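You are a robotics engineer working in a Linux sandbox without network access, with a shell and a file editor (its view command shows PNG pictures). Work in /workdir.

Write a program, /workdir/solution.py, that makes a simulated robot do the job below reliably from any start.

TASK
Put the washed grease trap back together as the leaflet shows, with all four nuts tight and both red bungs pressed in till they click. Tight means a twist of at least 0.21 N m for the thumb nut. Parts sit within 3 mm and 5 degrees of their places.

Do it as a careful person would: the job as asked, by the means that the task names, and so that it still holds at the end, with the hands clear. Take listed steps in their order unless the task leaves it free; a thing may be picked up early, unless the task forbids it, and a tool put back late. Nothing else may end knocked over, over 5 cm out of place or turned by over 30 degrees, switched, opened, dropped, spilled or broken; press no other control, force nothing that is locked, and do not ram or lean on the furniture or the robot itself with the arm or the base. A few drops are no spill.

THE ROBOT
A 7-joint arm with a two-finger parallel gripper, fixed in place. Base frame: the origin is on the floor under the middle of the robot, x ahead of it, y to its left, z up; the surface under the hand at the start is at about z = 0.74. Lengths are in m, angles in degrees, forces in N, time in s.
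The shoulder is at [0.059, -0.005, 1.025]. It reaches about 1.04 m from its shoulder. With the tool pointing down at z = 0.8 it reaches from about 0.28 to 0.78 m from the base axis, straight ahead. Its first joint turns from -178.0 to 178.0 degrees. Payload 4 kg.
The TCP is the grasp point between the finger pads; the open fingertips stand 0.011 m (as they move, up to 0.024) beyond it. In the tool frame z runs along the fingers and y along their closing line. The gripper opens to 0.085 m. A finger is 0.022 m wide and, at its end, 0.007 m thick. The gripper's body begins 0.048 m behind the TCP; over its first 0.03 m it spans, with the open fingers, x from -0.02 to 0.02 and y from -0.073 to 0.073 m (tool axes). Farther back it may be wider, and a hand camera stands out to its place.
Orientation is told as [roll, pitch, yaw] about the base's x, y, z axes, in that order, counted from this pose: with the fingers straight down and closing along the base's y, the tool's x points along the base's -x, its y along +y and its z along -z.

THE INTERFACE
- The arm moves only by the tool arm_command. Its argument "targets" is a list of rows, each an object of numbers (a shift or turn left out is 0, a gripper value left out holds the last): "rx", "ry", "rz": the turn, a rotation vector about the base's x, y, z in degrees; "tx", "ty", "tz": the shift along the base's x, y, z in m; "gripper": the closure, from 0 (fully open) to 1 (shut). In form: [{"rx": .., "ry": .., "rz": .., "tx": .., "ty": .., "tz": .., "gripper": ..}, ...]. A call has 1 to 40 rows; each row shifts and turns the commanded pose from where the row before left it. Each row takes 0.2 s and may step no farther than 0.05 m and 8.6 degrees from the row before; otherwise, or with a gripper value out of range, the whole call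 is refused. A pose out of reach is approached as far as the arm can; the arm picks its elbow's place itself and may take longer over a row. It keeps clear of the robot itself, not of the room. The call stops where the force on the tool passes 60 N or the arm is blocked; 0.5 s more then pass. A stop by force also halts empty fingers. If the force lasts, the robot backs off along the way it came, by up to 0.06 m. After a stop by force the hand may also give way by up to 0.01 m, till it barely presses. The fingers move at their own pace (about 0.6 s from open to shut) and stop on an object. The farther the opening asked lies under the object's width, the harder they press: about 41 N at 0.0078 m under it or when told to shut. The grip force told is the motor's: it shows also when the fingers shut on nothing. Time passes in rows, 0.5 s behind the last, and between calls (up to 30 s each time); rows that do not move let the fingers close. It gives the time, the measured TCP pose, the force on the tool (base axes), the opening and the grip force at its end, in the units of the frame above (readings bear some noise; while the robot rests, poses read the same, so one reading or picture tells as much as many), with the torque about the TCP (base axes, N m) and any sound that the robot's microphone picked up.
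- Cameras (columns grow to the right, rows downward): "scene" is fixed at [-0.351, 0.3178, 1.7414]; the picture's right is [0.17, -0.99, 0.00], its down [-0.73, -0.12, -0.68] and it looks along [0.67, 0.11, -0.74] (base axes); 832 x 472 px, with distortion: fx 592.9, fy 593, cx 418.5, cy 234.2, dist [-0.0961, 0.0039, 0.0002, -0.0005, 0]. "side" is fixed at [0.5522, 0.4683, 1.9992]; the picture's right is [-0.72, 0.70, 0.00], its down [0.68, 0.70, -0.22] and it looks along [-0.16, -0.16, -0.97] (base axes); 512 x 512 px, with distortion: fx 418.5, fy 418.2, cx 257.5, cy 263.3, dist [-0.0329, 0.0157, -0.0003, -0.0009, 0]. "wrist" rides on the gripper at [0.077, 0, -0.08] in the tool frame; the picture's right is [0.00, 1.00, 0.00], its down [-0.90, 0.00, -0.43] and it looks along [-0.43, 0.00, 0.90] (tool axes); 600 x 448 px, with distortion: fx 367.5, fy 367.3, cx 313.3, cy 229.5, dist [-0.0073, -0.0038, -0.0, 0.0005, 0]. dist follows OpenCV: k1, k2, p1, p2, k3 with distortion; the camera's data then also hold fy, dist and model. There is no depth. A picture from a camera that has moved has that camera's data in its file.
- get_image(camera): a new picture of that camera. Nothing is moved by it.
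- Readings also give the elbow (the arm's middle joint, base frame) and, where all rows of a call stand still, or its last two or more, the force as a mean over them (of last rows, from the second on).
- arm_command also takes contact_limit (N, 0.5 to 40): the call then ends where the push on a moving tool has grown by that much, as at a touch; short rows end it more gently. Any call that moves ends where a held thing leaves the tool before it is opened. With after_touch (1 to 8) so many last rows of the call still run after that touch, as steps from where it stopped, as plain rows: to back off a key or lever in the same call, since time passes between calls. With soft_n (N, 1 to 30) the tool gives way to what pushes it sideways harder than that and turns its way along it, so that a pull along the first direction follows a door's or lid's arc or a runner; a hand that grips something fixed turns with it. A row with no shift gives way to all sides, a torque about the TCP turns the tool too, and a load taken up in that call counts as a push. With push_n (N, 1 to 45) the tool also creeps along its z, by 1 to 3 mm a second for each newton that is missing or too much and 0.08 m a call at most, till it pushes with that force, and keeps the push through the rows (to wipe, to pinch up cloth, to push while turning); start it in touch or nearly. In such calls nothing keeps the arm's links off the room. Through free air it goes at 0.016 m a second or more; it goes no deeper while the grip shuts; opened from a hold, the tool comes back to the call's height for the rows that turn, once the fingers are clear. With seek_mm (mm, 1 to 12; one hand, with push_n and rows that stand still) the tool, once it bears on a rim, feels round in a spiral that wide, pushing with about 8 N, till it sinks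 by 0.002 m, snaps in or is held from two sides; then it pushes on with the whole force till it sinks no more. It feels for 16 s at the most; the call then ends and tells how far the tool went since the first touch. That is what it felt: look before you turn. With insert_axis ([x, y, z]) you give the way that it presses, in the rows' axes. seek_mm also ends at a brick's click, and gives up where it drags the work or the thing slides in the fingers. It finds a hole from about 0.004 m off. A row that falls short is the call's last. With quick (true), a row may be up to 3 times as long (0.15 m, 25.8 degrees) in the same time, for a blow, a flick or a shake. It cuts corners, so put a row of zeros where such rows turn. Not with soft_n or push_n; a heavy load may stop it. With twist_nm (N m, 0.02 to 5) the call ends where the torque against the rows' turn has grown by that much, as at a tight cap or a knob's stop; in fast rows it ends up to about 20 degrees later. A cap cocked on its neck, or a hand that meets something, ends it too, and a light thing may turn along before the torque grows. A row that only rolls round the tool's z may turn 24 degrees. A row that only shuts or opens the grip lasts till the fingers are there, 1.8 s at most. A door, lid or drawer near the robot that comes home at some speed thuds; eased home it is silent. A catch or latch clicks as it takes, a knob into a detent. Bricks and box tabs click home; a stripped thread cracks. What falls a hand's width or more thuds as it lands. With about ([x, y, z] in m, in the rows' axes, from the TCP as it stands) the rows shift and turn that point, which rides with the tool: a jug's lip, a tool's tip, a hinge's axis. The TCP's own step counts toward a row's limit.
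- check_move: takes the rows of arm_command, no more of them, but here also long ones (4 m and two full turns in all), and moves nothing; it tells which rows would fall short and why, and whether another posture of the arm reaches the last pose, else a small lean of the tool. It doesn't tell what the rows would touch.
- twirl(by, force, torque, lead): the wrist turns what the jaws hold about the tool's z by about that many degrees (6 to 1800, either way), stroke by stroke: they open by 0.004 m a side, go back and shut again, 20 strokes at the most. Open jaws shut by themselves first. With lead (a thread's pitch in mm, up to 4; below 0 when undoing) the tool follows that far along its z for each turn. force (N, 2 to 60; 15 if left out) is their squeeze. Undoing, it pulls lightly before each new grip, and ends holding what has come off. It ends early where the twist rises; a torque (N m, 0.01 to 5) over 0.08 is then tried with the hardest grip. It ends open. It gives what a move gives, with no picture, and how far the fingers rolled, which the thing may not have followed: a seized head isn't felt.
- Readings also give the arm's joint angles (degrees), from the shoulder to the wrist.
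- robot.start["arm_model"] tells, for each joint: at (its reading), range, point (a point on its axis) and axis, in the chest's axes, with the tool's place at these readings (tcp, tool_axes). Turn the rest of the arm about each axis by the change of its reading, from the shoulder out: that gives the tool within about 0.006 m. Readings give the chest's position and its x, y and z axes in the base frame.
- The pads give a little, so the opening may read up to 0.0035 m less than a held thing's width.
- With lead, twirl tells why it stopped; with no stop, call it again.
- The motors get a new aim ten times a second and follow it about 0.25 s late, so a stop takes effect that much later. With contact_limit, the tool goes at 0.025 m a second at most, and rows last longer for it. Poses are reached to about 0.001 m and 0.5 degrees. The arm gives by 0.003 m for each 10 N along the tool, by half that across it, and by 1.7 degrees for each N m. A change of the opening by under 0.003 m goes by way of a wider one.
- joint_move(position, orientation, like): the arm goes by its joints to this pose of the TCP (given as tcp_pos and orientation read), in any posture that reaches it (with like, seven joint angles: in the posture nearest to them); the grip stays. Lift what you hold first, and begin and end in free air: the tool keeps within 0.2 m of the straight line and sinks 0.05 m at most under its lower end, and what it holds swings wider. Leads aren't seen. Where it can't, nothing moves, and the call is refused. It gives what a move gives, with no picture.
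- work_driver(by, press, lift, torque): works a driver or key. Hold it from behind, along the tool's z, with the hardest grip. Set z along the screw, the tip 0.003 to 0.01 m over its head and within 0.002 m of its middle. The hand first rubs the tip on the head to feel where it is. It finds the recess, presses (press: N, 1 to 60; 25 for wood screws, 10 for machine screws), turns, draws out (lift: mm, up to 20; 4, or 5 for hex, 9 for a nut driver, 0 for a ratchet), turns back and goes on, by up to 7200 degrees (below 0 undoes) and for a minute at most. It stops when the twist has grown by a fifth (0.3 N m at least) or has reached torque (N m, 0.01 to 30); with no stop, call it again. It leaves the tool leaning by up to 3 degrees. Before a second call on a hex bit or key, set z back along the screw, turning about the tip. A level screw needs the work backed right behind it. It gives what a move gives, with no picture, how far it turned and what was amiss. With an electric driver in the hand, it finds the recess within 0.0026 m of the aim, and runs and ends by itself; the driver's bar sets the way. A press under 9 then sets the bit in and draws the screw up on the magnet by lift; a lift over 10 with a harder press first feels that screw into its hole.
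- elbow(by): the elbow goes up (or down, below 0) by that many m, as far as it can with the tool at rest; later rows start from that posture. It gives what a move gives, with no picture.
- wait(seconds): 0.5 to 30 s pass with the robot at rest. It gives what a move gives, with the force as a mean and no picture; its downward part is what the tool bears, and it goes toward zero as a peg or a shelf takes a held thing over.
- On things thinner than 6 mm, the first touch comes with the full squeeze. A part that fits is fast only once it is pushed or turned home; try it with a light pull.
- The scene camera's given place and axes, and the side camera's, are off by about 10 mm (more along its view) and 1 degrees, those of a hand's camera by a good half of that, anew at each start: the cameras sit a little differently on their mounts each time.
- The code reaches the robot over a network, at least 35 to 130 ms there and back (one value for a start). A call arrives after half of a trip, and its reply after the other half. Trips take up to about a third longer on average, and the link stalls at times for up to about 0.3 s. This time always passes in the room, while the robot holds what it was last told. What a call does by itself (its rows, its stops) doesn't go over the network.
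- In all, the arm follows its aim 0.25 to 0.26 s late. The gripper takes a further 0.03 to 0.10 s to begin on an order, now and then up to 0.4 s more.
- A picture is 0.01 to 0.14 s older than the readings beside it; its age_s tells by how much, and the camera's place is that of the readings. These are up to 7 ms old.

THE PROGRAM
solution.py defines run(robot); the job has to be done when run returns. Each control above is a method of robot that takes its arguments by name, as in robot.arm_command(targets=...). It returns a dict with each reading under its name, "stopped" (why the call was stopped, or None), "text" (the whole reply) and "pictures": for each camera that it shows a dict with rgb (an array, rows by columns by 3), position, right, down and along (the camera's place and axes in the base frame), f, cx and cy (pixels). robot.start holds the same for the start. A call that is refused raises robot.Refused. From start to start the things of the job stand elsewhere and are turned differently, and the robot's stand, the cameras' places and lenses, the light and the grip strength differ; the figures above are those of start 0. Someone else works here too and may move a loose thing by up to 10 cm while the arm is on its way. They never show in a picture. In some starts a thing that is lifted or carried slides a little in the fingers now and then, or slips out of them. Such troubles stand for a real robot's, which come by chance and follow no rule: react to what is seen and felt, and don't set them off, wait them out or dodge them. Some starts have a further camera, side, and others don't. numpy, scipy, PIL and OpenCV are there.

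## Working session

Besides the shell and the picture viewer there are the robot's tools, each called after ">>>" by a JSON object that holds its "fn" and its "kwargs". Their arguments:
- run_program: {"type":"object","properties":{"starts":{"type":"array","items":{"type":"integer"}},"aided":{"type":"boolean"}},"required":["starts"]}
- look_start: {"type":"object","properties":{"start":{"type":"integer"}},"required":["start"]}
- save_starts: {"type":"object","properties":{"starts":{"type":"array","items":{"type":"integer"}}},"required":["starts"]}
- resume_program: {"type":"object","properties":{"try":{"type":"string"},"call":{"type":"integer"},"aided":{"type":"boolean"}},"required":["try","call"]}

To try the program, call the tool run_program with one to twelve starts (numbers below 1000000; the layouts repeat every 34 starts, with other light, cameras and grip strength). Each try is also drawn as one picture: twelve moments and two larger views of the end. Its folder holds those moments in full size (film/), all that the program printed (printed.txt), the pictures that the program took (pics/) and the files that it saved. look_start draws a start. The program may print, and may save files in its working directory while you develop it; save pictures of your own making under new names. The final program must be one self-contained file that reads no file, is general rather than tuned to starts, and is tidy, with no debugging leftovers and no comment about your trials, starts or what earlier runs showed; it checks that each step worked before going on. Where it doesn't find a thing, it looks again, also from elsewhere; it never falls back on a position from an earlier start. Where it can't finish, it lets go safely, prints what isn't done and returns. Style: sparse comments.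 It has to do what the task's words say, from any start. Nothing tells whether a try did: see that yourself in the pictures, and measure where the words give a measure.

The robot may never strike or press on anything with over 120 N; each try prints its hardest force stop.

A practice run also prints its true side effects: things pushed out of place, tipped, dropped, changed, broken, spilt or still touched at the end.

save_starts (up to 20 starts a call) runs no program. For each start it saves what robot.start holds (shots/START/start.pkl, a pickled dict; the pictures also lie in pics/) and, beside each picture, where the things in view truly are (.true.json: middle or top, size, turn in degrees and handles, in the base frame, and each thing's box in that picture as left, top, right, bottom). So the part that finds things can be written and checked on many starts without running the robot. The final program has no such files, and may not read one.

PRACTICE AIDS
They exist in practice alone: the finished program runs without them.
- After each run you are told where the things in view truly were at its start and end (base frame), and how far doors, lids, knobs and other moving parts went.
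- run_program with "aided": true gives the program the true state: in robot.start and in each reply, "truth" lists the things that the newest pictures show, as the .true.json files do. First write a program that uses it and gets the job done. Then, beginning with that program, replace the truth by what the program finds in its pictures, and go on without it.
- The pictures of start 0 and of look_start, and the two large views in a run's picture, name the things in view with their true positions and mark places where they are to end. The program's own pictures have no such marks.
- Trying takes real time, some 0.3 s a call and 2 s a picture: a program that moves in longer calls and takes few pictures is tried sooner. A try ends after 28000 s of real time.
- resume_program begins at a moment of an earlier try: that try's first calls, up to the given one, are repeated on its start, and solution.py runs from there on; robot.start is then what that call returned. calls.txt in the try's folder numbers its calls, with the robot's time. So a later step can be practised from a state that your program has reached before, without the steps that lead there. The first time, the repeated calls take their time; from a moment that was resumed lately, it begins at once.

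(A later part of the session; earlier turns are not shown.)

```bash
cd /workdir && cat src/d_arm.py src/e_scene.py
```

```text
# ---------------------------------------------------------------- reach and clearance

UPPER_ARM, FOREARM, HAND = 0.421, 0.314, 0.3095
NEAREST, FARTHEST = 0.275, 0.714
WIDE = 0.085


def hand_balls(gap):
    """The gripper, its camera and the wrist as balls: x, y, z in tool axes and a radius."""
    half, tip = gap / 2, tip_length(gap)
    finger = [(x, half + 0.0037, tip - z, 0.004) for x in (-0.0075, 0, 0.0075) for z in (0.0035, 0.009, 0.016, 0.027)]
    finger += [(0, half + 0.008, tip - 0.015, 0.006), (0, half + 0.01, tip - 0.028, 0.009)]
    for x in (-0.01, 0.01):
        joint, knuckle = np.array([x, half + 0.023, tip - 0.051, 0.01]), np.array([x, 0.058, -0.076, 0.013])
        finger += [(x, half + 0.009, tip - 0.045, 0.0095), (x, 0.045, -0.09, 0.016), *np.linspace(joint, knuckle, 4)]
    body = [(*point, 0.014) for point in circle(8) * 0.026 - Z * 0.078]
    body += [(0, 0, -0.104, 0.04), *[(0, 0, z, 0.048) for z in np.arange(-0.145, -0.34, -0.035)]]
    body += [(0.077, 0, -0.083, 0.031), (0.06, 0, -0.115, 0.035), (0.05, 0, -0.2, 0.03)]
    body += [(0.055, y, -0.165, 0.03) for y in (-0.025, 0.025)]
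    return np.vstack([finger, np.array(finger) * (1, -1, 1, 1), body])


def carried_balls(shape, grip):
    return np.c_[apply(grip, shape.balls[:, :3]), shape.balls[:, 3]]


def clearance(poses, balls, things, enough=0.03):
    """For each tool pose, the room between its balls and whatever rises above the lowest of them."""
    poses = np.asarray(poses)
    points = np.einsum("nij,bj->nbi", poses[:, :3, :3], balls[:, :3]) + poses[:, None, :3, 3]
    radii = np.broadcast_to(balls[:, 3], points.shape[:2])
    lowest = (points[..., 2] - radii).min()
    room = np.full(radii.shape, enough)
    for thing in things:
        near = norm(points - thing.place) < thing.shape.extent + radii + enough
        if near.any():
            room[near] = np.minimum(room[near], thing.distance(points[near], lowest) - radii[near])
    return room.min(1)


def lean_and_spin(pose):
    axis = np.cross(-Z, pose[:3, 2])
    lean = unit(axis) * np.degrees(np.arctan2(norm(axis), -pose[2, 2]))
    return lean, heading((turn(-lean) @ pose @ FINGERS_DOWN)[:, 0])


def raised(pose, height):
    return shift(Z * height) @ pose


# ---------------------------------------------------------------- the arm

class Arm:
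    def __init__(self, robot):
        self.robot, self.camera = robot, Camera()
        joints = robot.start["arm_model"]["point"]
        self.shoulder = np.add(robot.start["chest position"], [*joints[0][:2], joints[1][2]])
        self.note(robot.start)
        self.aim, self.asked_gap = self.pose, self.gap

    def note(self, reading):
        self.reading, self.gap = reading, reading["finger_gap"]
        pose = shift(reading["tcp_pos"])
        pose[:3, :3] = Rotation.from_euler("xyz", reading["orientation"], degrees=True).as_matrix()
        self.pose = pose @ FINGERS_DOWN
        self.force = np.array(reading.get("mean force", reading["wrist_force"]))
        self.heard = str(reading.get("heard") or "")

    def wrist(self, poses):
        return poses[..., :3, 3] - HAND * poses[..., :3, 2] - self.shoulder

    def posture(self, poses):
        """Stretch of the arm, bend of the wrist and angle of the last joint, with the elbow up."""
        wrist, across, along = self.wrist(poses), poses[..., :3, 1], poses[..., :3, 2]
        stretch, out = norm(wrist), unit(wrist)
        cosine = np.clip((stretch ** 2 + FOREARM ** 2 - UPPER_ARM ** 2) / (2 * stretch * FOREARM), -1, 1)[..., None]
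        forearm = out * cosine - np.cross(out, unit(np.cross(Z, out))) * np.sqrt(1 - cosine ** 2)
        hinge = unit(np.cross(along, forearm))
        bend = np.arccos(np.clip((forearm * along).sum(-1), -1, 1))
        roll = np.arctan2((np.cross(across, hinge) * along).sum(-1), (hinge * across).sum(-1))
        return stretch, np.degrees(bend), np.degrees(roll)

    def reaches(self, poses, slack=0):
        stretch, bend, roll = self.posture(np.asarray(poses))
        return ((stretch > NEAREST - slack * MM) & (stretch < FARTHEST + slack * MM)
                & (bend > 20 - slack) & (bend < 105 + slack) & (np.abs(roll) < 145 + slack))

    def drawn_in(self, pose):
        """The pose, shifted level toward or away from the shoulder until the arm can stretch to it."""
        wrist = self.wrist(pose)
        level = np.sqrt(max(np.clip(norm(wrist), NEAREST, FARTHEST) ** 2 - wrist[2] ** 2, 0.01))
        return shift(np.r_[unit(wrist[:2]) * level - wrist[:2], 0]) @ pose

    def blend(self, start, end):
        """Closely spaced poses from start to end that turn the way the last joint allows."""
        (lean, spin), (end_lean, end_spin) = lean_and_spin(start), lean_and_spin(end)
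        rolls = [self.posture(pose)[2] for pose in (start, end)]
        for index, pose in enumerate((start, end)):
            if norm(turn_between(pose, self.aim)) < 1:
                rolls[index] = self.reading["joint angles"][6] + wrap(rolls[index] - self.reading["joint angles"][6])
        rough = rolls[1] - rolls[0] + wrap(heading(self.wrist(end)) - heading(self.wrist(start)))
        by, move = rough + wrap(end_spin - spin - rough), end[:3, 3] - start[:3, 3]
        count = int(max(norm(move) / 0.025, np.hypot(by, norm(end_lean - lean)) / 7.5)) + 1
        return [self.drawn_in(shift(start[:3, 3] + move * t) @ turn(lean + (end_lean - lean) * t)
                              @ turn(Z * (spin + by * t)) @ FINGERS_DOWN) for t in np.arange(1, count + 1) / count]

    def follow(self, poses, gap=None, rest=0, step=0.03, **limits):
        """Goes through the poses; returns why it stopped early, or None."""
        start, rows = self.aim, []
        for pose in poses:
            change = np.r_[pose[:3, 3] - self.aim[:3, 3], turn_between(self.aim, pose)]
            count = int(max(norm(change[:3]) / step, norm(change[3:]) / 8.4)) + 1
            rows += [dict(zip(("tx", "ty", "tz", "rx", "ry", "rz"), (change / count).tolist()))] * count
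            start, self.aim = self.aim, pose
        rows += [{}] * rest
        if gap is not None and abs(gap - self.asked_gap) > 3.1 * MM:
            rows = [{**(rows or [{}])[0], "gripper": float(np.clip(1 - gap / WIDE, 0, 1))}] + rows[1:]
            self.asked_gap = gap
        for first in range(0, len(rows), 40):
            self.note(self.robot.arm_command(targets=rows[first:first + 40], **limits))
            trace(self, rows[first:first + 40], limits)  #DBG
            if self.reading["stopped"]:
                if "now the measured" in self.reading["text"]:
                    self.aim = self.pose
                else:
                    line, miss = unit(self.aim[:3, 3] - start[:3, 3]), self.pose[:3, 3] - self.aim[:3, 3]
                    self.aim = shift(line * (miss @ line)) @ self.aim
                    self.trim(0)
                return self.reading["stopped"]
        if rest >= 2 and norm(self.force[:2]) < 1.5:
            self.trim(0.5)
        return None

    def trim(self, share):
        """Moves the kept idea of the commanded pose toward the measured one."""
        miss, twist = self.pose[:3, 3] - self.aim[:3, 3], turn_between(self.aim, self.pose)
        if norm(miss) > 4 * MM or norm(twist) > 2:
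            share = 1
        self.aim = shift(miss * share) @ swing(self.aim[:3, 3], twist * share) @ self.aim

    def feel(self, pose, limit=5, rest=1):
        """Goes to a pose gently; true if something is touched on the way."""
        return bool(self.follow([pose], rest=rest, contact_limit=limit))

    def set_gap(self, gap):
        self.follow([], gap)

    def rest(self, seconds=0.5):
        self.note(self.robot.wait(seconds=seconds))

    def look(self):
        view = View(self.robot.get_image(camera="wrist")["pictures"]["wrist"], self.camera, self.pose, self.gap)
        keep(self, view)  #DBG
        return view


# ---------------------------------------------------------------- what stands where

PARTS = {LID: 1, BASKET: 1, ORANGE: 1, BLUE: 1, BLACK: 1, BELL: 1, CARTRIDGE: 1, STANDPIPE: 1, BUNG: 2, NUT: 4, COLLAR: 4}
SIGHT = unit(np.array([-0.33, 0, 0.94]))
SURE = 0.52


class Scene:
    def __init__(self, arm):
        self.arm = arm
        self.bench = self.tank = self.last_view = None
        self.fixtures, self.loose, self.mounted = [], [], []
        self.load = np.zeros((0, 4))

    def things(self, *but):
        known = [self.tank, *self.fixtures, *self.loose, *self.mounted]
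        return [thing for thing in known if thing and thing not in but]

    def look(self):
        self.last_view = self.arm.look()
        return self.last_view

    # ------------------------------------------------------------ getting about

    def routes(self, goal):
        start = self.arm.aim
        yield [start, goal]
        top = max(start[2, 3], goal[2, 3])
        for detour, rise in itertools.product((False, True), (0, 0.03, 0.06, 0.1, 0.15, 0.2, 0.27)):
            ends = [self.arm.drawn_in(raised(pose, top + rise - pose[2, 3])) for pose in (start, goal)]
            if detour:
                hub = shift([*apply(self.bench.pose, X * 0.15)[:2], top + rise])
                ends.insert(1, hub @ tool_axes(heading(hub[:3, 3] - self.arm.shoulder) + 180))
            yield [start, *ends, goal]

    def route(self, goal, gap):
        balls = np.vstack([hand_balls(gap), hand_balls(self.arm.gap), self.load])
        margin = min(0.016, *(clearance([pose], balls, self.things())[0] for pose in (self.arm.aim, goal))) - 2 * MM
        for corners in self.routes(goal):
            path = [pose for a, b in zip(corners, corners[1:]) if not np.allclose(a, b)
                    for pose in (*self.arm.blend(a, b), b)] or [goal]
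            between = [shift((b[:3, 3] - a[:3, 3]) / 2) @ a for a, b in zip([self.arm.aim, *path], path)]
            stretch, bend, roll = self.arm.posture(np.array(path))
            if bend.min() > 8 and bend.max() < 114 and clearance(path + between, balls, self.things()).min() >= margin:
                return path
        return None

    def travel(self, goal, gap=None):
        for _ in range(3):
            path = self.route(goal, self.arm.gap if gap is None else gap)
            if path is None:
                raise Failed("there is no clear way")
            stop = self.arm.follow(path, gap, rest=2)
            if not stop:
                return
            if len(self.load) and self.arm.gap < 1.5 * MM:
                break
        raise Failed(f"the arm was stopped ({stop})")

    # ------------------------------------------------------------ choosing views

    def viewpoint(self, target, distance, yaw, tilt):
        mount = inverse(self.last_view.tool) @ self.last_view.pose
        return shift(target) @ tool_axes(yaw, tilt) @ shift(-SIGHT * distance - mount[:3, 3])

    def sightings(self, tool, points, screens):
        """Which points the camera would see from a tool pose, and from which directions."""
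        view = self.last_view
        eye = (tool @ inverse(view.tool) @ view.pose)[:3, 3]
        seen = view.shows(apply(view.tool @ inverse(tool), points), ())
        for thing in screens:
            if seen.any():
                seen[seen] = ~thing.hides(points[seen], eye)
        return seen * ramp(norm(eye - points), 0.75, 0.3) * unit(eye - points)[:, 2], unit(eye - points)

    def explore(self, points, views, distance=0.3, ignore=None):
        """Adds the view that shows most of the points that the views so far show poorly."""
        screens = [thing for thing in self.things(self.bench, ignore) if thing.shape.height > 0.04]
        past = [self.sightings(view.tool, points, screens) for view in views]
        need = np.prod([np.ones(len(points))] + [1 - 0.75 * worth for worth, _ in past], axis=0)
        targets, left = [need @ points / need.sum()], need.copy()
        for _ in range(4 if np.ptp(points, axis=0).max() > 0.1 else 0):
            targets.append(points[left.argmax()])
            left *= ramp(norm(points - targets[-1]), 0.05, 0.2)
        poses = np.array([self.viewpoint(target, distance + back, yaw, tilt) for target in targets
                          for back, yaw, tilt in grid((0, 0.1), range(0, 360, 30), (-45, -25, -5, 15))])
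        poses = poses[self.arm.reaches(poses)]
        if len(poses):
            poses = poses[clearance(poses, np.vstack([hand_balls(WIDE), self.load]), self.things()) > 0.02]

        def gain(pose):
            worth, sight = self.sightings(pose, points, screens)
            for old_worth, old_sight in past:
                worth = worth * np.where(old_worth > 0, ramp(norm(sight - old_sight), -0.05, 0.35), 1)
            return worth @ need * (1 - norm(turn_between(self.arm.aim, pose)) / 600)

        for pose in sorted((pose for pose in poses if pose[2, 3] > TABLE + 0.15), key=gain, reverse=True)[:6]:
            try:
                self.travel(pose, None if len(self.load) else WIDE)
            except Failed:
                continue
            views.append(self.look())
            return

    # ------------------------------------------------------------ the first survey

    def table_bearing(self):
        """Where the green trays lie, as seen from the shoulder."""
        view = View(self.arm.robot.start["pictures"]["scene"], Camera(), self.arm.pose, self.arm.gap)
        rgb = view.rgb + 4
        green = (rgb[..., 1] > 1.15 * np.maximum(rgb[..., 0], rgb[..., 2])) & (rgb[..., 1] > 45)
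        rows, columns = np.nonzero(cv2.erode(green.astype(np.uint8), np.ones((3, 3))))
        rays = np.c_[columns, rows, np.ones(len(rows))] @ (view.pose[:3, :3] @ np.linalg.inv(view.lens)).T
        spots = view.pose[:3, 3] + rays * (TABLE - view.pose[2, 3]) / rays[:, 2:] - self.arm.shoulder
        spots = spots[norm(spots) < 1.1]
        if len(spots) < 200:
            return heading(self.arm.pose[:3, 3] - self.arm.shoulder)
        return np.percentile(heading(spots.T), [3, 97]).mean()

    def overview(self, bearing):
        stops = [(-30, 60), (0, 60), (30, 60), (30, 300), (0, 300), (-30, 300)]
        self.arm.follow([raised(self.arm.aim, max(0.0, 1.15 - self.arm.aim[2, 3]))], WIDE)
        views = []
        for side, yaw in stops[::-1 if self.arm.reading["joint angles"][6] > 0 else 1]:
            self.travel(stand(*self.arm.shoulder[:2], 1.19, bearing + side) @ shift(X * 0.42) @ tool_axes(yaw))
            views.append(self.look())
        return views

    def circle_tank(self):
        target, views = apply(self.tank.pose, Z * RIM * MM), []
        stops = [(315, 10), (215, -40), (180, -45), (145, -40), (45, 10)]
        for yaw, tilt in stops[::1 if self.arm.reading["joint angles"][6] > 0 else -1]:
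            yaw += heading(target - self.arm.shoulder)
            poses = [self.viewpoint(target, 0.33, yaw, tilt + np.sign(tilt) * more) for more in range(0, 25, 4)]
            pose = next((pose for pose in poses if self.arm.reaches(pose)), poses[0])
            self.travel(self.arm.drawn_in(raised(pose, max(0.0, 1.05 - pose[2, 3]))), WIDE)
            views.append(self.look())
        return views

    def find_tank(self, sweep):
        tanks = [Thing(TANK, pose) for pose in sweep.best(TANK, np.eye(4), 3)]
        tanks = [tank for tank in tanks if colour_share(tank, sweep.views) > 0.3]
        if not tanks:
            raise Failed("the tank is not to be seen")
        return tanks[0]

    def gauge(self, views):
        """Settles the camera's seat, the tank's pose and which end of the tank is which."""
        camera, trials = self.arm.camera, []
        for slide in (0, -0.028, 0.028):
            camera.offset = np.eye(4)
            trials.append((*calibrate(Thing(TANK, self.tank.pose @ shift(X * slide)), views), camera.offset))
        self.tank, score, camera.offset = max(trials, key=lambda trial: trial[1])
        for view in views:
            view.mask_fingers()
        ends = [support(Thing(FITTINGS, self.tank.pose @ turn(Z * yaw)), views, [self.tank]) for yaw in (0, 180)]
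        log("gauge", score, ends, self.tank.place, camera.offset[:3, 3] / MM)  #DBG
        self.tank.pose = stand(*self.tank.place[:2], TABLE, heading(self.tank.pose[:, 0]) + 180 * np.argmax(ends))
        return score > 0.55 and max(ends) > 0.4

    def find_leaflet(self, views):
        sweep, found = Sweep(views, self.bench.pose @ shift(X * 0.62), (0.2, 0.45), 2 * MM, 2), []
        for height in LEAFLET_RULES[1:]:
            rule = apply(LEAFLET_LEAN, X * height * MM)
            for pose in sweep.best(RULE, shift(Z * rule[2]), 2, range(-30, 31)):
                face = Sweep(views, pose @ shift(-rule) @ LEAFLET_LEAN, (0.3, 0.4), 2 * MM, 2)
                found += face.find(LEAFLET, [np.eye(4)], [self.tank], 1, [0])
        log("leaflet", [score for _, score in found])  #DBG
        return [thing for thing, _ in sorted(found, key=lambda pair: -pair[1])[:1]]

    def survey(self):
        bearing = self.table_bearing()
        views = self.overview(bearing)
        self.arm.camera.balance(views)
        for _ in range(3):
            for view in views:
                view.mask_fingers(25)
            sweep = Sweep(views, stand(0, 0, TABLE, bearing) @ shift(X * 0.5), (0.55, 0.85), 2.5 * MM, 2)
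            benches = [fit(Thing(BENCH, pose), views, freedom(pose[:3, 3], (10, 10, 0), Z), reaches=(16, 10, 6))
                       for pose in sweep.best(BENCH, np.eye(4), 3, range(-25, 26))]
            if not benches:
                raise Failed("the table is not to be seen")
            self.bench, self.tank = benches[0][0], self.find_tank(sweep)
            self.fixtures = [self.bench]
            views += self.circle_tank()
            for view in views:
                view.mask_fingers(25)
            if self.gauge(views):
                break
        else:
            raise Failed("the tank could not be measured")
        benches = [fit(bench, views, freedom(bench.place, (10, 10, 0), Z), [self.tank], (10, 5, 3)) for bench, _ in benches]
        self.bench.pose = max(benches, key=lambda pair: pair[1])[0].pose
        log("bench", [score for _, score in benches], self.bench.place, heading(self.bench.pose[:, 0]))  #DBG
        self.fixtures += self.find_leaflet(views)
        sweep = Sweep(views, self.bench.pose @ shift(X * 0.3), (0.36, 0.66), 2 * MM, 2)
        for shape in TRAYS:
            self.fixtures += [tray for tray, _ in sweep.find(shape, [np.eye(4)], [self.tank], 6)
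                              if all(norm(tray.place - other.place) > 0.12 for other in self.trays())][:1]
        self.take_stock(PARTS, views)

    # ------------------------------------------------------------ finding the parts

    def trays(self):
        return [thing for thing in self.fixtures if thing.shape in TRAYS]

    def floor_at(self, place):
        return TABLE + 4 * MM * any(tray.distance(np.r_[place[:2], TABLE + 2 * MM]) < 0 for tray in self.trays())

    def missing(self, shape):
        return PARTS[shape] - sum(thing.shape is shape for thing in self.loose + self.mounted)

    def spot_parts(self, shapes, views, patch, half):
        for big in (True, False):
            screens = [thing for thing in self.things() if thing.shape in (TANK, BASKET, ORANGE, BLACK)]
            sweep = Sweep(views, patch, half, 2 * MM, 2) if big else Sweep(views, patch, half, screens=screens)
            for shape in (shape for shape in shapes if bool(shape.period) == big and self.missing(shape)):
                rests = [shift(Z * floor * MM) for floor in ((16, 10) if shape is LID else (4,) if big else (0, 4))]
                for thing, score in sweep.find(shape, rests, self.things(), self.missing(shape)):
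                    log("spot", shape.name, thing.place, score)  #DBG
                    if score > SURE:
                        self.loose.append(thing)
        return not any(map(self.missing, shapes))

    def take_stock(self, shapes, views):
        """Looks over the whole table, into ever more corners, until no part of these shapes is missing."""
        cells = apply(self.bench.pose, grid(np.arange(0.01, 0.62, 0.03), np.arange(-0.57, 0.58, 0.03), [0.012]))
        cells = cells[norm(cells - self.arm.shoulder) < 0.98]
        for thing in self.things(*self.trays()):
            cells = cells[thing.distance(cells) > 0.008]
        for _ in range(12):
            if views and self.spot_parts(shapes, views, self.bench.pose @ shift(X * 0.32), (0.38, 0.66)):
                return
            self.explore(cells, views)

    def find_again(self, thing):
        """Forgets where a part was and looks for it, first near by."""
        log("find again", thing.shape.name)  #DBG
        self.loose = [other for other in self.loose if other is not thing]
        patch, views = shift([*thing.place[:2], TABLE]), []
        cells = apply(patch, np.vstack([circle(6) * 0.04, circle(12) * 0.1]) + Z * 0.015)
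        for count in range(5):
            self.explore(cells, views, 0.26 + thing.shape.extent / 2)
            if count and views and self.spot_parts([thing.shape], views, patch, [0.15 + thing.shape.extent] * 2):
                return
        self.take_stock([thing.shape], views)

    def refine(self, thing, views):
        """The thing as the views show it, standing on what is under it, or None if it is no longer there."""
        others = self.things(thing)
        seen, _ = fit(thing, views, leeway(thing) if thing.shape.period else freedom(thing.place, (3, 3, 0)), others, (8, 4))
        if thing.shape is not LID and abs(seen.place[2] - self.floor_at(seen.place)) < 3 * MM:
            seen.pose = raised(seen.pose, self.floor_at(seen.place) - seen.place[2])
            seen, _ = fit(seen, views, np.delete(leeway(seen), 2, axis=1), others)
        score = support(seen, views[-1:], others) * (0.4 + 0.6 * colour_share(seen, views, others))
        log("refine", thing.shape.name, (seen.place - thing.place) / MM, slant(seen), score, seen)  #DBG
        return seen if score > 0.4 else None

    def move_tank(self, change):
        for thing in (self.tank, *self.mounted):
            thing.pose = change @ thing.pose

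    def track_tank(self, views, screens=(), reaches=(8, 4, 3)):
        """Follows the tank if the views show that it has shifted; false if they do not show it where it was."""
        top = next((thing for thing in self.mounted if thing.shape is LID), self.tank)
        others = [*self.things(top), *screens]
        seen, score = fit(top, views, freedom(top.place, (2, 2, 0), (0, 0, 0.7)), others, reaches)
        change = seen.pose @ inverse(top.pose)
        studs = apply(self.tank.pose, np.c_[STUDS, np.zeros(4)] * MM)
        moved = norm(apply(change, studs) - studs).max()
        log("track", (seen.place - top.place)[:2] / MM, moved / MM, score, support(top, views, others))  #DBG
        if score > 0.45 and moved > 0.8 * MM and score > support(top, views, others) + 0.04:
            self.move_tank(change)
        return score > 0.45

    def find_tank_again(self, screens=list):
        top, views = next((thing for thing in self.mounted if thing.shape is LID), self.tank), []
        rim = apply(self.tank.pose, grid((-0.2, 0, 0.2), (-0.1, 0.1), [RIM * MM]))
        for count in range(6):
            self.explore(rim, views, 0.33)
            if count and views:
                sweep = Sweep(views, top.pose, (0.33, 0.3), 2 * MM, 2)
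                for pose in [top.pose, *sweep.best(top.shape, np.eye(4), 3, range(-60, 61, 2))]:
                    seen, score = fit(Thing(top.shape, pose), views, freedom(pose[:3, 3], (4, 4, 0), 2 * Z), (), (8, 4, 3))
                    log("tank again", (seen.place - top.place) / MM, score)  #DBG
                    if score > 0.64:
                        return self.move_tank(seen.pose @ inverse(top.pose))
        raise Failed("the tank is not to be seen")
```

```bash
cd /workdir && cat src/f_hand.py src/g_job.py
```

```text
# ---------------------------------------------------------------- ways to hold the parts

class Hold:
    """Where the pads meet a part (mm): its width there, the band of heights that bears and the fingertips' heights."""

    def __init__(self, width, band, tips, yaw=0, slides=(0,), rolls=(0,)):
        self.width, self.band, self.tips = width * MM, np.array(band) * MM, np.array(tips) * MM
        self.yaw, self.slides, self.rolls = yaw, np.array(slides) * MM, rolls

    def grasp(self, tilt, tip, slide=0.0, roll=0.0):
        """The tool's pose in the part's frame, with the bearing patch of the pads on the part's axis."""
        axes = tool_axes(0, tilt, roll)
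        pad = apply(axes, grid(np.linspace(-11, 11, 12) * MM, [0], tip_length(self.width) - np.arange(37) * MM))
        lift = tip - pad[:, 2].min()
        patch = pad[(pad[:, 2] + lift >= self.band[0]) & (pad[:, 2] + lift <= self.band[1])].mean(0)
        return turn(Z * self.yaw) @ shift((slide - patch[0], -patch[1], lift)) @ axes


PLATE_SLIDES = (0, -20, 20, -40, 40)
HOLDS = {
    STANDPIPE: Hold(31.7, (0, 66), (40, 48)),
    CARTRIDGE: Hold(25, (72, 88), (66,)),
    BELL: Hold(15.6, (44, 66), (46.5,)),
    ORANGE: Hold(4, (0, 102), (77,), 90, PLATE_SLIDES),
    BLUE: Hold(4, (0, 102), (77,), 90),
    BLACK: Hold(4, (78, 102), (77,), 90, PLATE_SLIDES),
    BASKET: Hold(5.8, (94, 100), (80,), 90, rolls=(0, -15, 15, -30, 30)),
    LID: Hold(9.4, (34, 43), (20,), rolls=(0, -15, 15, -30, 30)),
    COLLAR: Hold(17.5, (0, 9), (1.3, 3.5)),
    NUT: Hold(27.5, (4, 15), (1.8, 5, 9)),
    BUNG: Hold(31.3, (9, 21), (8.5, 11, 15)),
}
TILTS = (0, -8, 8, -16, 16, -24, 24, -32, 32, -40, 40, -48)
SPARES = (18 * MM, 8 * MM)


def spins(shape):
    return np.array([turn(Z * yaw) for yaw in range(0, 360, shape.period or 10)])


def crowding(room):
    return np.where(room > 0, 30 * ramp(room, 8 * MM, 0) ** 2 + 3 * ramp(room, 0.02, 0), np.inf)


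class Seat:
    """Where a part belongs (mm, in its base's frame) and at which heights above that it may catch on the way down."""

    def __init__(self, shape, base, x, y, z, gates, mark=None):
        self.shape, self.base, self.mark = shape, base, mark
        self.local, self.gates = shift(np.array([x, y, z]) * MM), np.array(gates) * MM

    @property
    def pose(self):
        return self.base.pose @ self.local

    @property
    def hover(self):
        return self.gates[0] + 12 * MM


# ---------------------------------------------------------------- picking and placing

class Hand:
    def __init__(self, scene):
        self.scene, self.arm = scene, scene.arm
        self.shape = self.grip = self.first_sight = None

    def costs(self, poses, heights, balls, things):
        """How awkward it is to come straight down to each tool pose; infinite where it cannot be done."""
        cost = np.full(len(poses), np.inf)
        fine = self.arm.reaches(poses) & self.arm.reaches(raised(poses, max(heights)))
        if fine.any():
            path = np.concatenate([raised(poses[fine], height) for height in heights])
            room = clearance(path, balls, things, 0.02).reshape(len(heights), -1).min(0)
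            stretch, _, roll = self.arm.posture(poses[fine])
            cost[fine] = crowding(room) + (roll / 140) ** 2 + 2 * ramp(stretch, FARTHEST - 0.02, FARTHEST)
        return cost

    def placing_costs(self, seat, grasp):
        poses = seat.pose @ spins(seat.shape) @ grasp
        balls = hand_balls(HOLDS[seat.shape].width + SPARES[-1])
        cost = self.costs(poses, np.linspace(0, seat.hover, int(seat.hover / 0.03) + 2), balls, self.scene.things())
        if seat.shape is NUT and seat.mark:
            room = np.array([turning_room(cost, index) for index in range(len(cost))])
            cost = np.where(room >= 50, 1500 / (np.minimum(room, 240) + 1), np.inf)
        return poses, cost

    def plan(self, thing, seat):
        """The best grasp that serves both to take a thing and to seat it: cost, pose in its frame and opening."""
        hold, others = HOLDS[thing.shape], self.scene.things(thing)
        best = (np.inf, None, None)

        def oddness(kind):
            tilt, tip, slide, roll = kind
            return abs(tilt) * (0.2 if tilt > 0 else 0.12) + abs(roll) * 0.2 + (abs(slide) * 0.15 + tip - hold.tips[0]) / MM

        for kind in sorted(grid(TILTS, hold.tips, hold.slides, hold.rolls), key=oddness):
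            if oddness(kind) >= best[0]:
                break
            grasp = hold.grasp(*kind)
            base = oddness(kind) + self.placing_costs(seat, grasp)[1].min()
            for extra, spare in zip((0, 4), SPARES):
                if base + extra < best[0]:
                    grasps = spins(thing.shape) @ grasp
                    balls = np.vstack([hand_balls(hold.width + spare), hand_balls(hold.width)])
                    cost = base + extra + self.costs(thing.pose @ grasps, (0, 0.012, 0.035, 0.06), balls, others)
                    if cost.min() < best[0]:
                        best = (cost.min(), grasps[cost.argmin()], hold.width + spare)
                        self.kind = kind  #DBG
        log("plan", thing.shape.name, best[0], getattr(self, "kind", 0), best[2])  #DBG
        return best

    def pick(self, thing, grasp, opening):
        """Takes a thing; false if it turns out not to be where it was."""
        arm, scene = self.arm, self.scene
        scene.travel(raised(thing.pose @ grasp, 0.06), opening)
        views = []
        for height in (0.03, 0, 0):
            views.append(scene.look())
            seen = scene.refine(thing, views)
            if not seen or norm(seen.place - thing.place) > 5 * MM:
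                return self.back_off(0.07)
            thing.pose = seen.pose
            goal = raised(thing.pose @ grasp, height)
            if norm(goal[:3, 3] - arm.pose[:3, 3]) > 0.7 * MM and arm.feel(goal, 4, 2):
                return self.back_off(0.07)
        arm.set_gap(0)
        self.shape = thing.shape
        if not self.holding():
            self.shape = None
            arm.set_gap(opening)
            return self.back_off(0.07)
        scene.loose.remove(thing)
        self.grip = self.squeezed(thing, inverse(grasp))
        self.first_sight = self.sight(scene.look(), self.grip)
        log("grip", arm.gap / MM, self.grip[:3, 3] / MM, self.first_sight[0][:3, 3] / MM, self.first_sight[1], self.held())  #DBG
        scene.load = carried_balls(self.shape, self.grip)
        arm.follow([raised(arm.aim, 0.02), raised(arm.aim, 0.05)], step=0.015)
        return True

    def squeezed(self, thing, planned):
        """The part's pose in the hand, once the pads have centred and squared it."""
        pinch = Z * HOLDS[thing.shape].band[1]
        drift = apply(inverse(self.arm.pose) @ thing.pose, pinch) - apply(planned, pinch)
        rock = turn_between(planned, inverse(self.arm.pose) @ thing.pose)
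        return shift(drift * (1, 0, 1)) @ swing(apply(planned, pinch), rock * Y) @ planned

    def back_off(self, height):
        self.arm.follow([self.arm.drawn_in(raised(self.arm.aim, height))], step=0.02, rest=2)
        return False

    def holding(self):
        return self.shape is not None and abs(self.arm.gap - HOLDS[self.shape].width) < 2.5 * MM

    def held(self):
        return Thing(self.shape, self.arm.pose @ self.grip)

    def sight(self, view, grip, reaches=(5, 3)):
        """The held part's pose in the hand as a view shows it, and how well."""
        moves = freedom(apply(view.tool, Z * 0.014), (2, 0.5, 2), (0.5, 2, 0.5 * bool(self.shape.period)), view.tool[:3, :3])
        seen, score = fit(Thing(self.shape, view.tool @ grip), [view], moves, (), reaches)
        return inverse(view.tool) @ seen.pose, score

    def check_grip(self, view):
        """Follows the part if it has slid between the pads."""
        if not self.holding():
            raise Failed("it slipped out of the fingers")
        before, was = self.first_sight
        now, score = self.sight(view, before)
        still = support(Thing(self.shape, view.tool @ before), [view])
        if still < 0.8 * was:
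            down = view.tool[:3, :3].T @ -Z
            for drop, side, rock in grid(range(-3, 16, 3), (-3, 0, 3), (-8, 0, 8)):
                start = shift((down * drop + np.cross(Y, down) * side) * MM) @ swing(Z * 0.014, Y * rock) @ before
                pose, worth = self.sight(view, start, (7, 4, 3))
                if worth > score + 0.02:
                    now, score = pose, worth
        log("in hand", (now[:3, 3] - before[:3, 3]) / MM, turn_between(before, now), was, still, score, self.held())  #DBG
        if score > still + 0.1:
            self.grip = now @ inverse(before) @ self.grip
            self.first_sight = (now, score)
            self.scene.load = carried_balls(self.shape, self.grip)
            log("SLID", self.held())  #DBG

    def bring(self, seat):
        """Carries the held part over its seat; returns the tool pose that seats it."""
        scene = self.scene
        poses, cost = self.placing_costs(seat, inverse(self.grip))
        if not np.isfinite(cost.min()):
            raise Failed("it cannot be put in place the way it is held")
        cost += [norm(turn_between(self.arm.aim, pose)) / 200 for pose in poses]
        spin = spins(seat.shape)[cost.argmin()]
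        over = raised(poses[cost.argmin()], seat.hover)
        if seat.mark:
            over = self.arm.drawn_in(shift(Z * 0.012 - unit(over[:3, 0] * (1, 1, 0)) * 0.035) @ over)
        scene.travel(over)
        view = scene.look()
        self.check_grip(view)
        if seat.base is scene.tank and self.shape is not LID and not scene.track_tank([view], [self.held()]):
            log("TANK LOST")  #DBG
        if seat.mark:
            self.aim_at_mark(seat, view)
        return seat.pose @ spin @ inverse(self.grip)

    def aim_at_mark(self, seat, view):
        mark = Thing(seat.mark, raised(seat.pose, TABLE - seat.pose[2, 3]))
        seen, score = fit(mark, [view], freedom(mark.place, (1, 1, 0)), [self.held()], (4, 3))
        log("mark", (seen.place - mark.place) / MM, score)  #DBG

    def lower(self, goal, gates, nudges, near=2.5 * MM):
        """Lets the part down to the goal, feeling about where it catches; returns the goal as it was found."""
        arm = self.arm
        for gate, floor in zip(gates, [*(gates[1:] + 7 * MM), -3 * MM]):
            for height in (gate + 6 * MM, gate + 3 * MM, floor):
                if arm.aim[2, 3] < goal[2, 3] + height:
                    continue
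                while arm.feel(raised(goal, height), 4, 2):
                    if not self.holding():
                        raise Failed("it slipped out of the fingers")
                    if arm.pose[2, 3] < goal[2, 3] + near:
                        return goal
                    goal = self.peck(goal, nudges)
        return goal

    def peck(self, goal, nudges):
        arm = self.arm
        height = arm.pose[2, 3] - goal[2, 3]
        log("caught at", height / MM, arm.force, self.held())  #DBG
        for nudge in nudges:
            trial = nudge @ goal
            arm.follow([raised(arm.aim, 2.5 * MM), raised(trial, height + 2.5 * MM)], rest=1)
            arm.feel(raised(trial, height - 4 * MM), 4)
            if arm.pose[2, 3] < goal[2, 3] + height - 2 * MM:
                log("pecked in", (trial[:3, 3] - goal[:3, 3]) / MM, turn_between(goal, trial))  #DBG
                return trial
        raise Failed("it does not go in")

    def release(self):
        self.arm.set_gap(HOLDS[self.shape].width + SPARES[-1])
        thing, self.shape, self.scene.load = self.held(), None, np.zeros((0, 4))
        return thing

    def free_seats(self, shape):
        """Clear spots on the table or a tray where a part can be stood, the handiest first."""
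        scene = self.scene
        cells = apply(scene.bench.pose, grid(np.arange(0.08, 0.5, 0.02), np.arange(-0.5, 0.51, 0.02), [0.01]))
        footprint = norm(shape.solids[:, 3:5]).max() if shape.period else shape.solids[:, 3].max()
        low = np.min([thing.distance(cells, TABLE + 6 * MM) for thing in scene.things()], axis=0) - footprint
        high = np.min([thing.distance(cells + Z * 0.06, TABLE + 0.03) for thing in scene.things()], axis=0)
        cost = np.abs(norm((cells - self.arm.shoulder)[:, :2]) - 0.48) - 2 * np.minimum(high, 0.12) - 4 * np.minimum(low, 0.03)
        for tray in scene.trays():
            if tray.shape is not TRAYS[-1]:
                low[tray.distance(cells - Z * 8 * MM) < 0] = 0
        return [Seat(shape, Thing(BENCH, shift([*cell[:2], scene.floor_at(cell)])), 0, 0, 0, [20])
                for cell in cells[low > 0.01][np.argsort(cost[low > 0.01])]]


def turning_room(cost, index):
    """Degrees that the hand can turn clockwise from one of evenly spaced yaws."""
    clear = np.roll(cost, -index - 1)[::-1] < 25
    return (np.argmin(np.r_[clear, False]) - 1) * 360 / len(cost)


# ---------------------------------------------------------------- the thumb nuts

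PITCH = 1.25 * MM
TIGHT = 0.21


class NutDriver:
    """Runs one nut down its stud in strokes about the stud's axis, leaning where the arm is short."""

    def __init__(self, hand, seat):
        self.hand, self.arm, self.seat = hand, hand.arm, seat
        self.place = None

    def turned(self, angle, sink=0.0):
        count = int(abs(angle) / 8.2) + 1
        return [raised(swing(self.place, -Z * angle * t) @ self.arm.aim, -sink * t) for t in np.arange(1, count + 1) / count]

    def room(self):
        poses = np.array([swing(self.place, -Z * angle) @ self.arm.aim for angle in range(10, 271, 10)])
        clear = self.arm.reaches(poses, 5) & (clearance(poses, hand_balls(0.036), self.hand.scene.things()) > MM)
        return 10 * int(np.argmin(np.r_[clear, False]))

    def torque(self):
        arm = self.arm
        return (arm.reading["torque"] + np.cross(arm.pose[:3, 3] - self.place, arm.force))[2]

    def start(self, goal, nudges):
        """Turns the held nut onto the stud until it withstands a pull."""
        arm = self.arm
        for nudge in [np.eye(4), *nudges[:6]]:
            trial = nudge @ goal
            for height in (13 * MM, 10 * MM):
                arm.feel(raised(trial, height), 4, 2)
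            free = arm.force[2]
            if not arm.feel(raised(trial, 2 * MM), 3) or not self.hand.holding():
                raise Failed("it missed the stud")
            self.place = self.hand.held().place
            angle = self.room()
            log("nut touch", (arm.pose[:3, 3] - trial[:3, 3]) / MM, angle, self.hand.held())  #DBG
            arm.follow([raised(arm.aim, -1.7 * MM)], rest=1)
            arm.follow(self.turned(angle, PITCH * angle / 360), rest=1, twist_nm=0.25)
            height = arm.pose[2, 3]
            arm.follow([raised(arm.aim, height + 1.8 * MM - arm.aim[2, 3])], rest=1)
            arm.rest()
            log("pull", arm.force, free, (arm.pose[2, 3] - height) / MM, self.hand.held())  #DBG
            if arm.force[2] < free - 1.5:
                arm.follow([raised(arm.aim, -1.8 * MM)])
                self.place = self.hand.held().place
                return
        raise Failed("it does not take the thread")

    def stance(self):
        """The grasp, about the nut's foot, from which the longest stroke can be made."""
        options = []
        for tilt in TILTS:
            grasp = HOLDS[NUT].grasp(tilt, MM)
            poses, cost = self.hand.placing_costs(self.seat, grasp)
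            options.append((cost.min() + 0.15 * abs(tilt), shift(-self.seat.pose[:3, 3]) @ poses[cost.argmin()]))
        return min(options, key=lambda option: option[0])[1]

    def run_down(self):
        arm, scene, stance = self.arm, self.hand.scene, self.stance()
        self.hand.back_off(0.03)
        scene.travel(raised(shift(self.place) @ stance, 0.03), 0.038)
        arm.feel(shift(self.place) @ stance, 5, 2)
        stroke, total = max(30, self.room() // 30 * 30), 0
        while total < 3200:
            idle = self.idle_torque(1)
            arm.set_gap(0.024)
            begin = arm.aim
            stop = arm.follow(self.turned(stroke, PITCH * stroke / 360), twist_nm=0.14)
            angle = stroke if not stop else (10 - turn_between(begin, arm.pose)[2]) % 360 - 10
            resisted = stop or self.torque() - idle > 0.085
            log("stroke", total, angle, self.torque() - idle, arm.force, arm.gap / MM, (self.place[2] - self.seat.pose[2, 3]) / MM, Thing(NUT, shift(self.place)))  #DBG
            total += max(angle, 30)
            self.place = self.place - Z * min(PITCH * angle / 360, max(0.0, self.place[2] - self.seat.pose[2, 3]))
            self.go_back(stance, angle)
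            if resisted or self.place[2] < self.seat.pose[2, 3] + 0.01 * MM:
                tight, angle = self.tighten(stroke)
                if tight:
                    return
                self.go_back(stance, angle)
        raise Failed("it does not get tight")

    def go_back(self, stance, angle):
        self.arm.set_gap(0.038)
        self.arm.follow([*self.turned(-angle)[:-1], shift(self.place) @ stance], rest=2)

    def idle_torque(self, count):
        readings = [self.torque()]
        for _ in range(count):
            self.arm.rest()
            readings.append(self.torque())
        return np.mean(readings)

    def tighten(self, stroke):
        """Turns in small steps with the hardest grip; returns whether the nut is tight, and the angle turned."""
        idle, twists, angle = self.idle_torque(5), [0.0, 0.0], 0
        self.arm.set_gap(0)
        while angle + 4 <= min(stroke, 90) and np.mean(twists[-2:]) < TIGHT + 0.08:
            self.arm.follow(self.turned(4))
            twists.append(self.torque() - idle)
            angle += 4
            if angle >= 32 and np.convolve(twists, [0.5, 0.5]).max() < 0.07:
                break
        log("tighten", np.round(twists[2:], 2), self.arm.reading["grip_force"])  #DBG
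        self.arm.set_gap(0.038)
        return np.convolve(twists, [0.5, 0.5]).max() > TIGHT + 0.04, angle


# ---------------------------------------------------------------- the job

def nudges_for(seat):
    """Small shifts to try, nearest first, where a part catches on its way in."""
    if seat.shape in (ORANGE, BLUE, BLACK):
        steps = [(x, y, yaw) for size in (1, 2) for x, y, yaw in
                 size * np.array([(0, 1.8, 0), (0, -1.8, 0), (2, 0, 0), (-2, 0, 0), (0, 0, 1.5), (0, 0, -1.5)])]
    else:
        size = 1.2 if seat.mark or seat.shape is LID else 2
        steps = [*circle(6) * size, *circle(12) * 2 * size]
        if seat.shape is LID:
            steps[6:6] = [(*step[:2], yaw) for step in (0 * X, *circle(4) * size) for yaw in (-0.5, 0.5)]
    return [seat.pose @ stand(x * MM, y * MM, 0, yaw) @ inverse(seat.pose) for x, y, yaw in steps]


def leaflet_steps(tank):
    over_rim = RIM - 7
    steps = [Seat(STANDPIPE, tank, SOCKETS["standpipe"], 0, 7, [over_rim, 18]),
             Seat(CARTRIDGE, tank, SOCKETS["cartridge"], 0, 7, [over_rim, 18]),
             Seat(BELL, tank, SOCKETS["standpipe"], 0, 39, [RIM - 39, 34])]
    steps += [Seat(shape, tank, SLOTS[shape.colour], 0, 7, [over_rim]) for shape in (ORANGE, BLUE, BLACK)]
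    steps += [Seat(BASKET, tank, -89.5, 0, 7, [over_rim]), Seat(LID, tank, 0, 0, RIM, [20])]
    steps += [Seat(COLLAR, tank, x, y, RIM + 3, [17], STUD) for x, y in STUDS]
    steps += [Seat(NUT, tank, x, y, RIM + 12, [8], STUD) for x, y in STUDS[[0, 3, 1, 2]]]
    return steps + [Seat(BUNG, tank, x, 0, RIM + 1.4, [7], PORT) for x in PORTS]


class Job:
    def __init__(self, robot):
        self.arm = Arm(robot)
        self.scene = Scene(self.arm)
        self.hand = Hand(self.scene)
        self.steps = None

    def fetch(self, seat):
        """Gets a part for the seat into the hand, standing it down on the way if no one grasp serves."""
        scene, hand = self.scene, self.hand
        for _ in range(7):
            if not any(thing.shape is seat.shape for thing in scene.loose):
                scene.take_stock([seat.shape], [])
            parts = [thing for thing in scene.loose if thing.shape is seat.shape]
            if not parts:
                raise Failed("it is nowhere to be seen")
            for target in itertools.chain([seat], hand.free_seats(seat.shape)[:30:10]):
                (cost, grasp, opening), thing = min(((hand.plan(part, target), part) for part in parts),
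                                                    key=lambda option: option[0][0])
                if np.isfinite(cost):
                    break
            else:
                raise Failed("the hand cannot get at it")
            if not hand.pick(thing, grasp, opening):
                scene.find_again(thing)
            elif target is seat:
                return
            else:
                self.stand_down(target)
        raise Failed("it could not be picked up")

    def stand_down(self, seat):
        self.arm.feel(raised(self.hand.bring(seat), -0.01), 3)
        self.scene.loose.append(self.hand.release())
        self.hand.back_off(0.06)

    def press_bung(self, goal, seat):
        arm = self.arm
        goal = self.hand.lower(goal, seat.gates, nudges_for(seat), 5.5 * MM)
        arm.feel(raised(goal, -6 * MM), 20)
        clicked = "snap" in arm.heard or "click" in arm.heard
        log("bung", arm.heard, (arm.pose[:3, 3] - goal[:3, 3]) / MM)  #DBG
        self.hand.release()
        return clicked

    def mount(self, seat):
        scene, hand = self.scene, self.hand
        log("=====", seat.shape.name)  #DBG
        self.fetch(seat)
        goal = hand.bring(seat)
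        if seat.shape is NUT:
            driver = NutDriver(hand, seat)
            driver.start(goal, nudges_for(seat))
            hand.release()
            driver.run_down()
        elif seat.shape is BUNG:
            self.press_bung(goal, seat)
        else:
            goal = hand.lower(goal, seat.gates, nudges_for(seat))
            log("seated", (self.arm.pose[:3, 3] - goal[:3, 3]) / MM, self.arm.force, hand.held())  #DBG
            hand.release()
        hand.back_off(max(0.07, seat.hover))
        view = scene.look()
        thing = Thing(seat.shape, seat.pose)
        seen, score = fit(thing, [view], leeway(thing, 0.5), scene.things())
        log("CHECK", seat.shape.name, (seen.place - thing.place) / MM, slant(seen), score, thing)  #DBG
        scene.mounted.append(thing)
        scene.track_tank([view])

    def do(self):
        self.scene.survey()
        self.steps = leaflet_steps(self.scene.tank)
        self.work()

    def work(self):
        while self.steps:
            snapshot(self)  #DBG
            self.mount(self.steps[0])
            self.steps.pop(0)


def run(robot):
    Job(robot).do()
```

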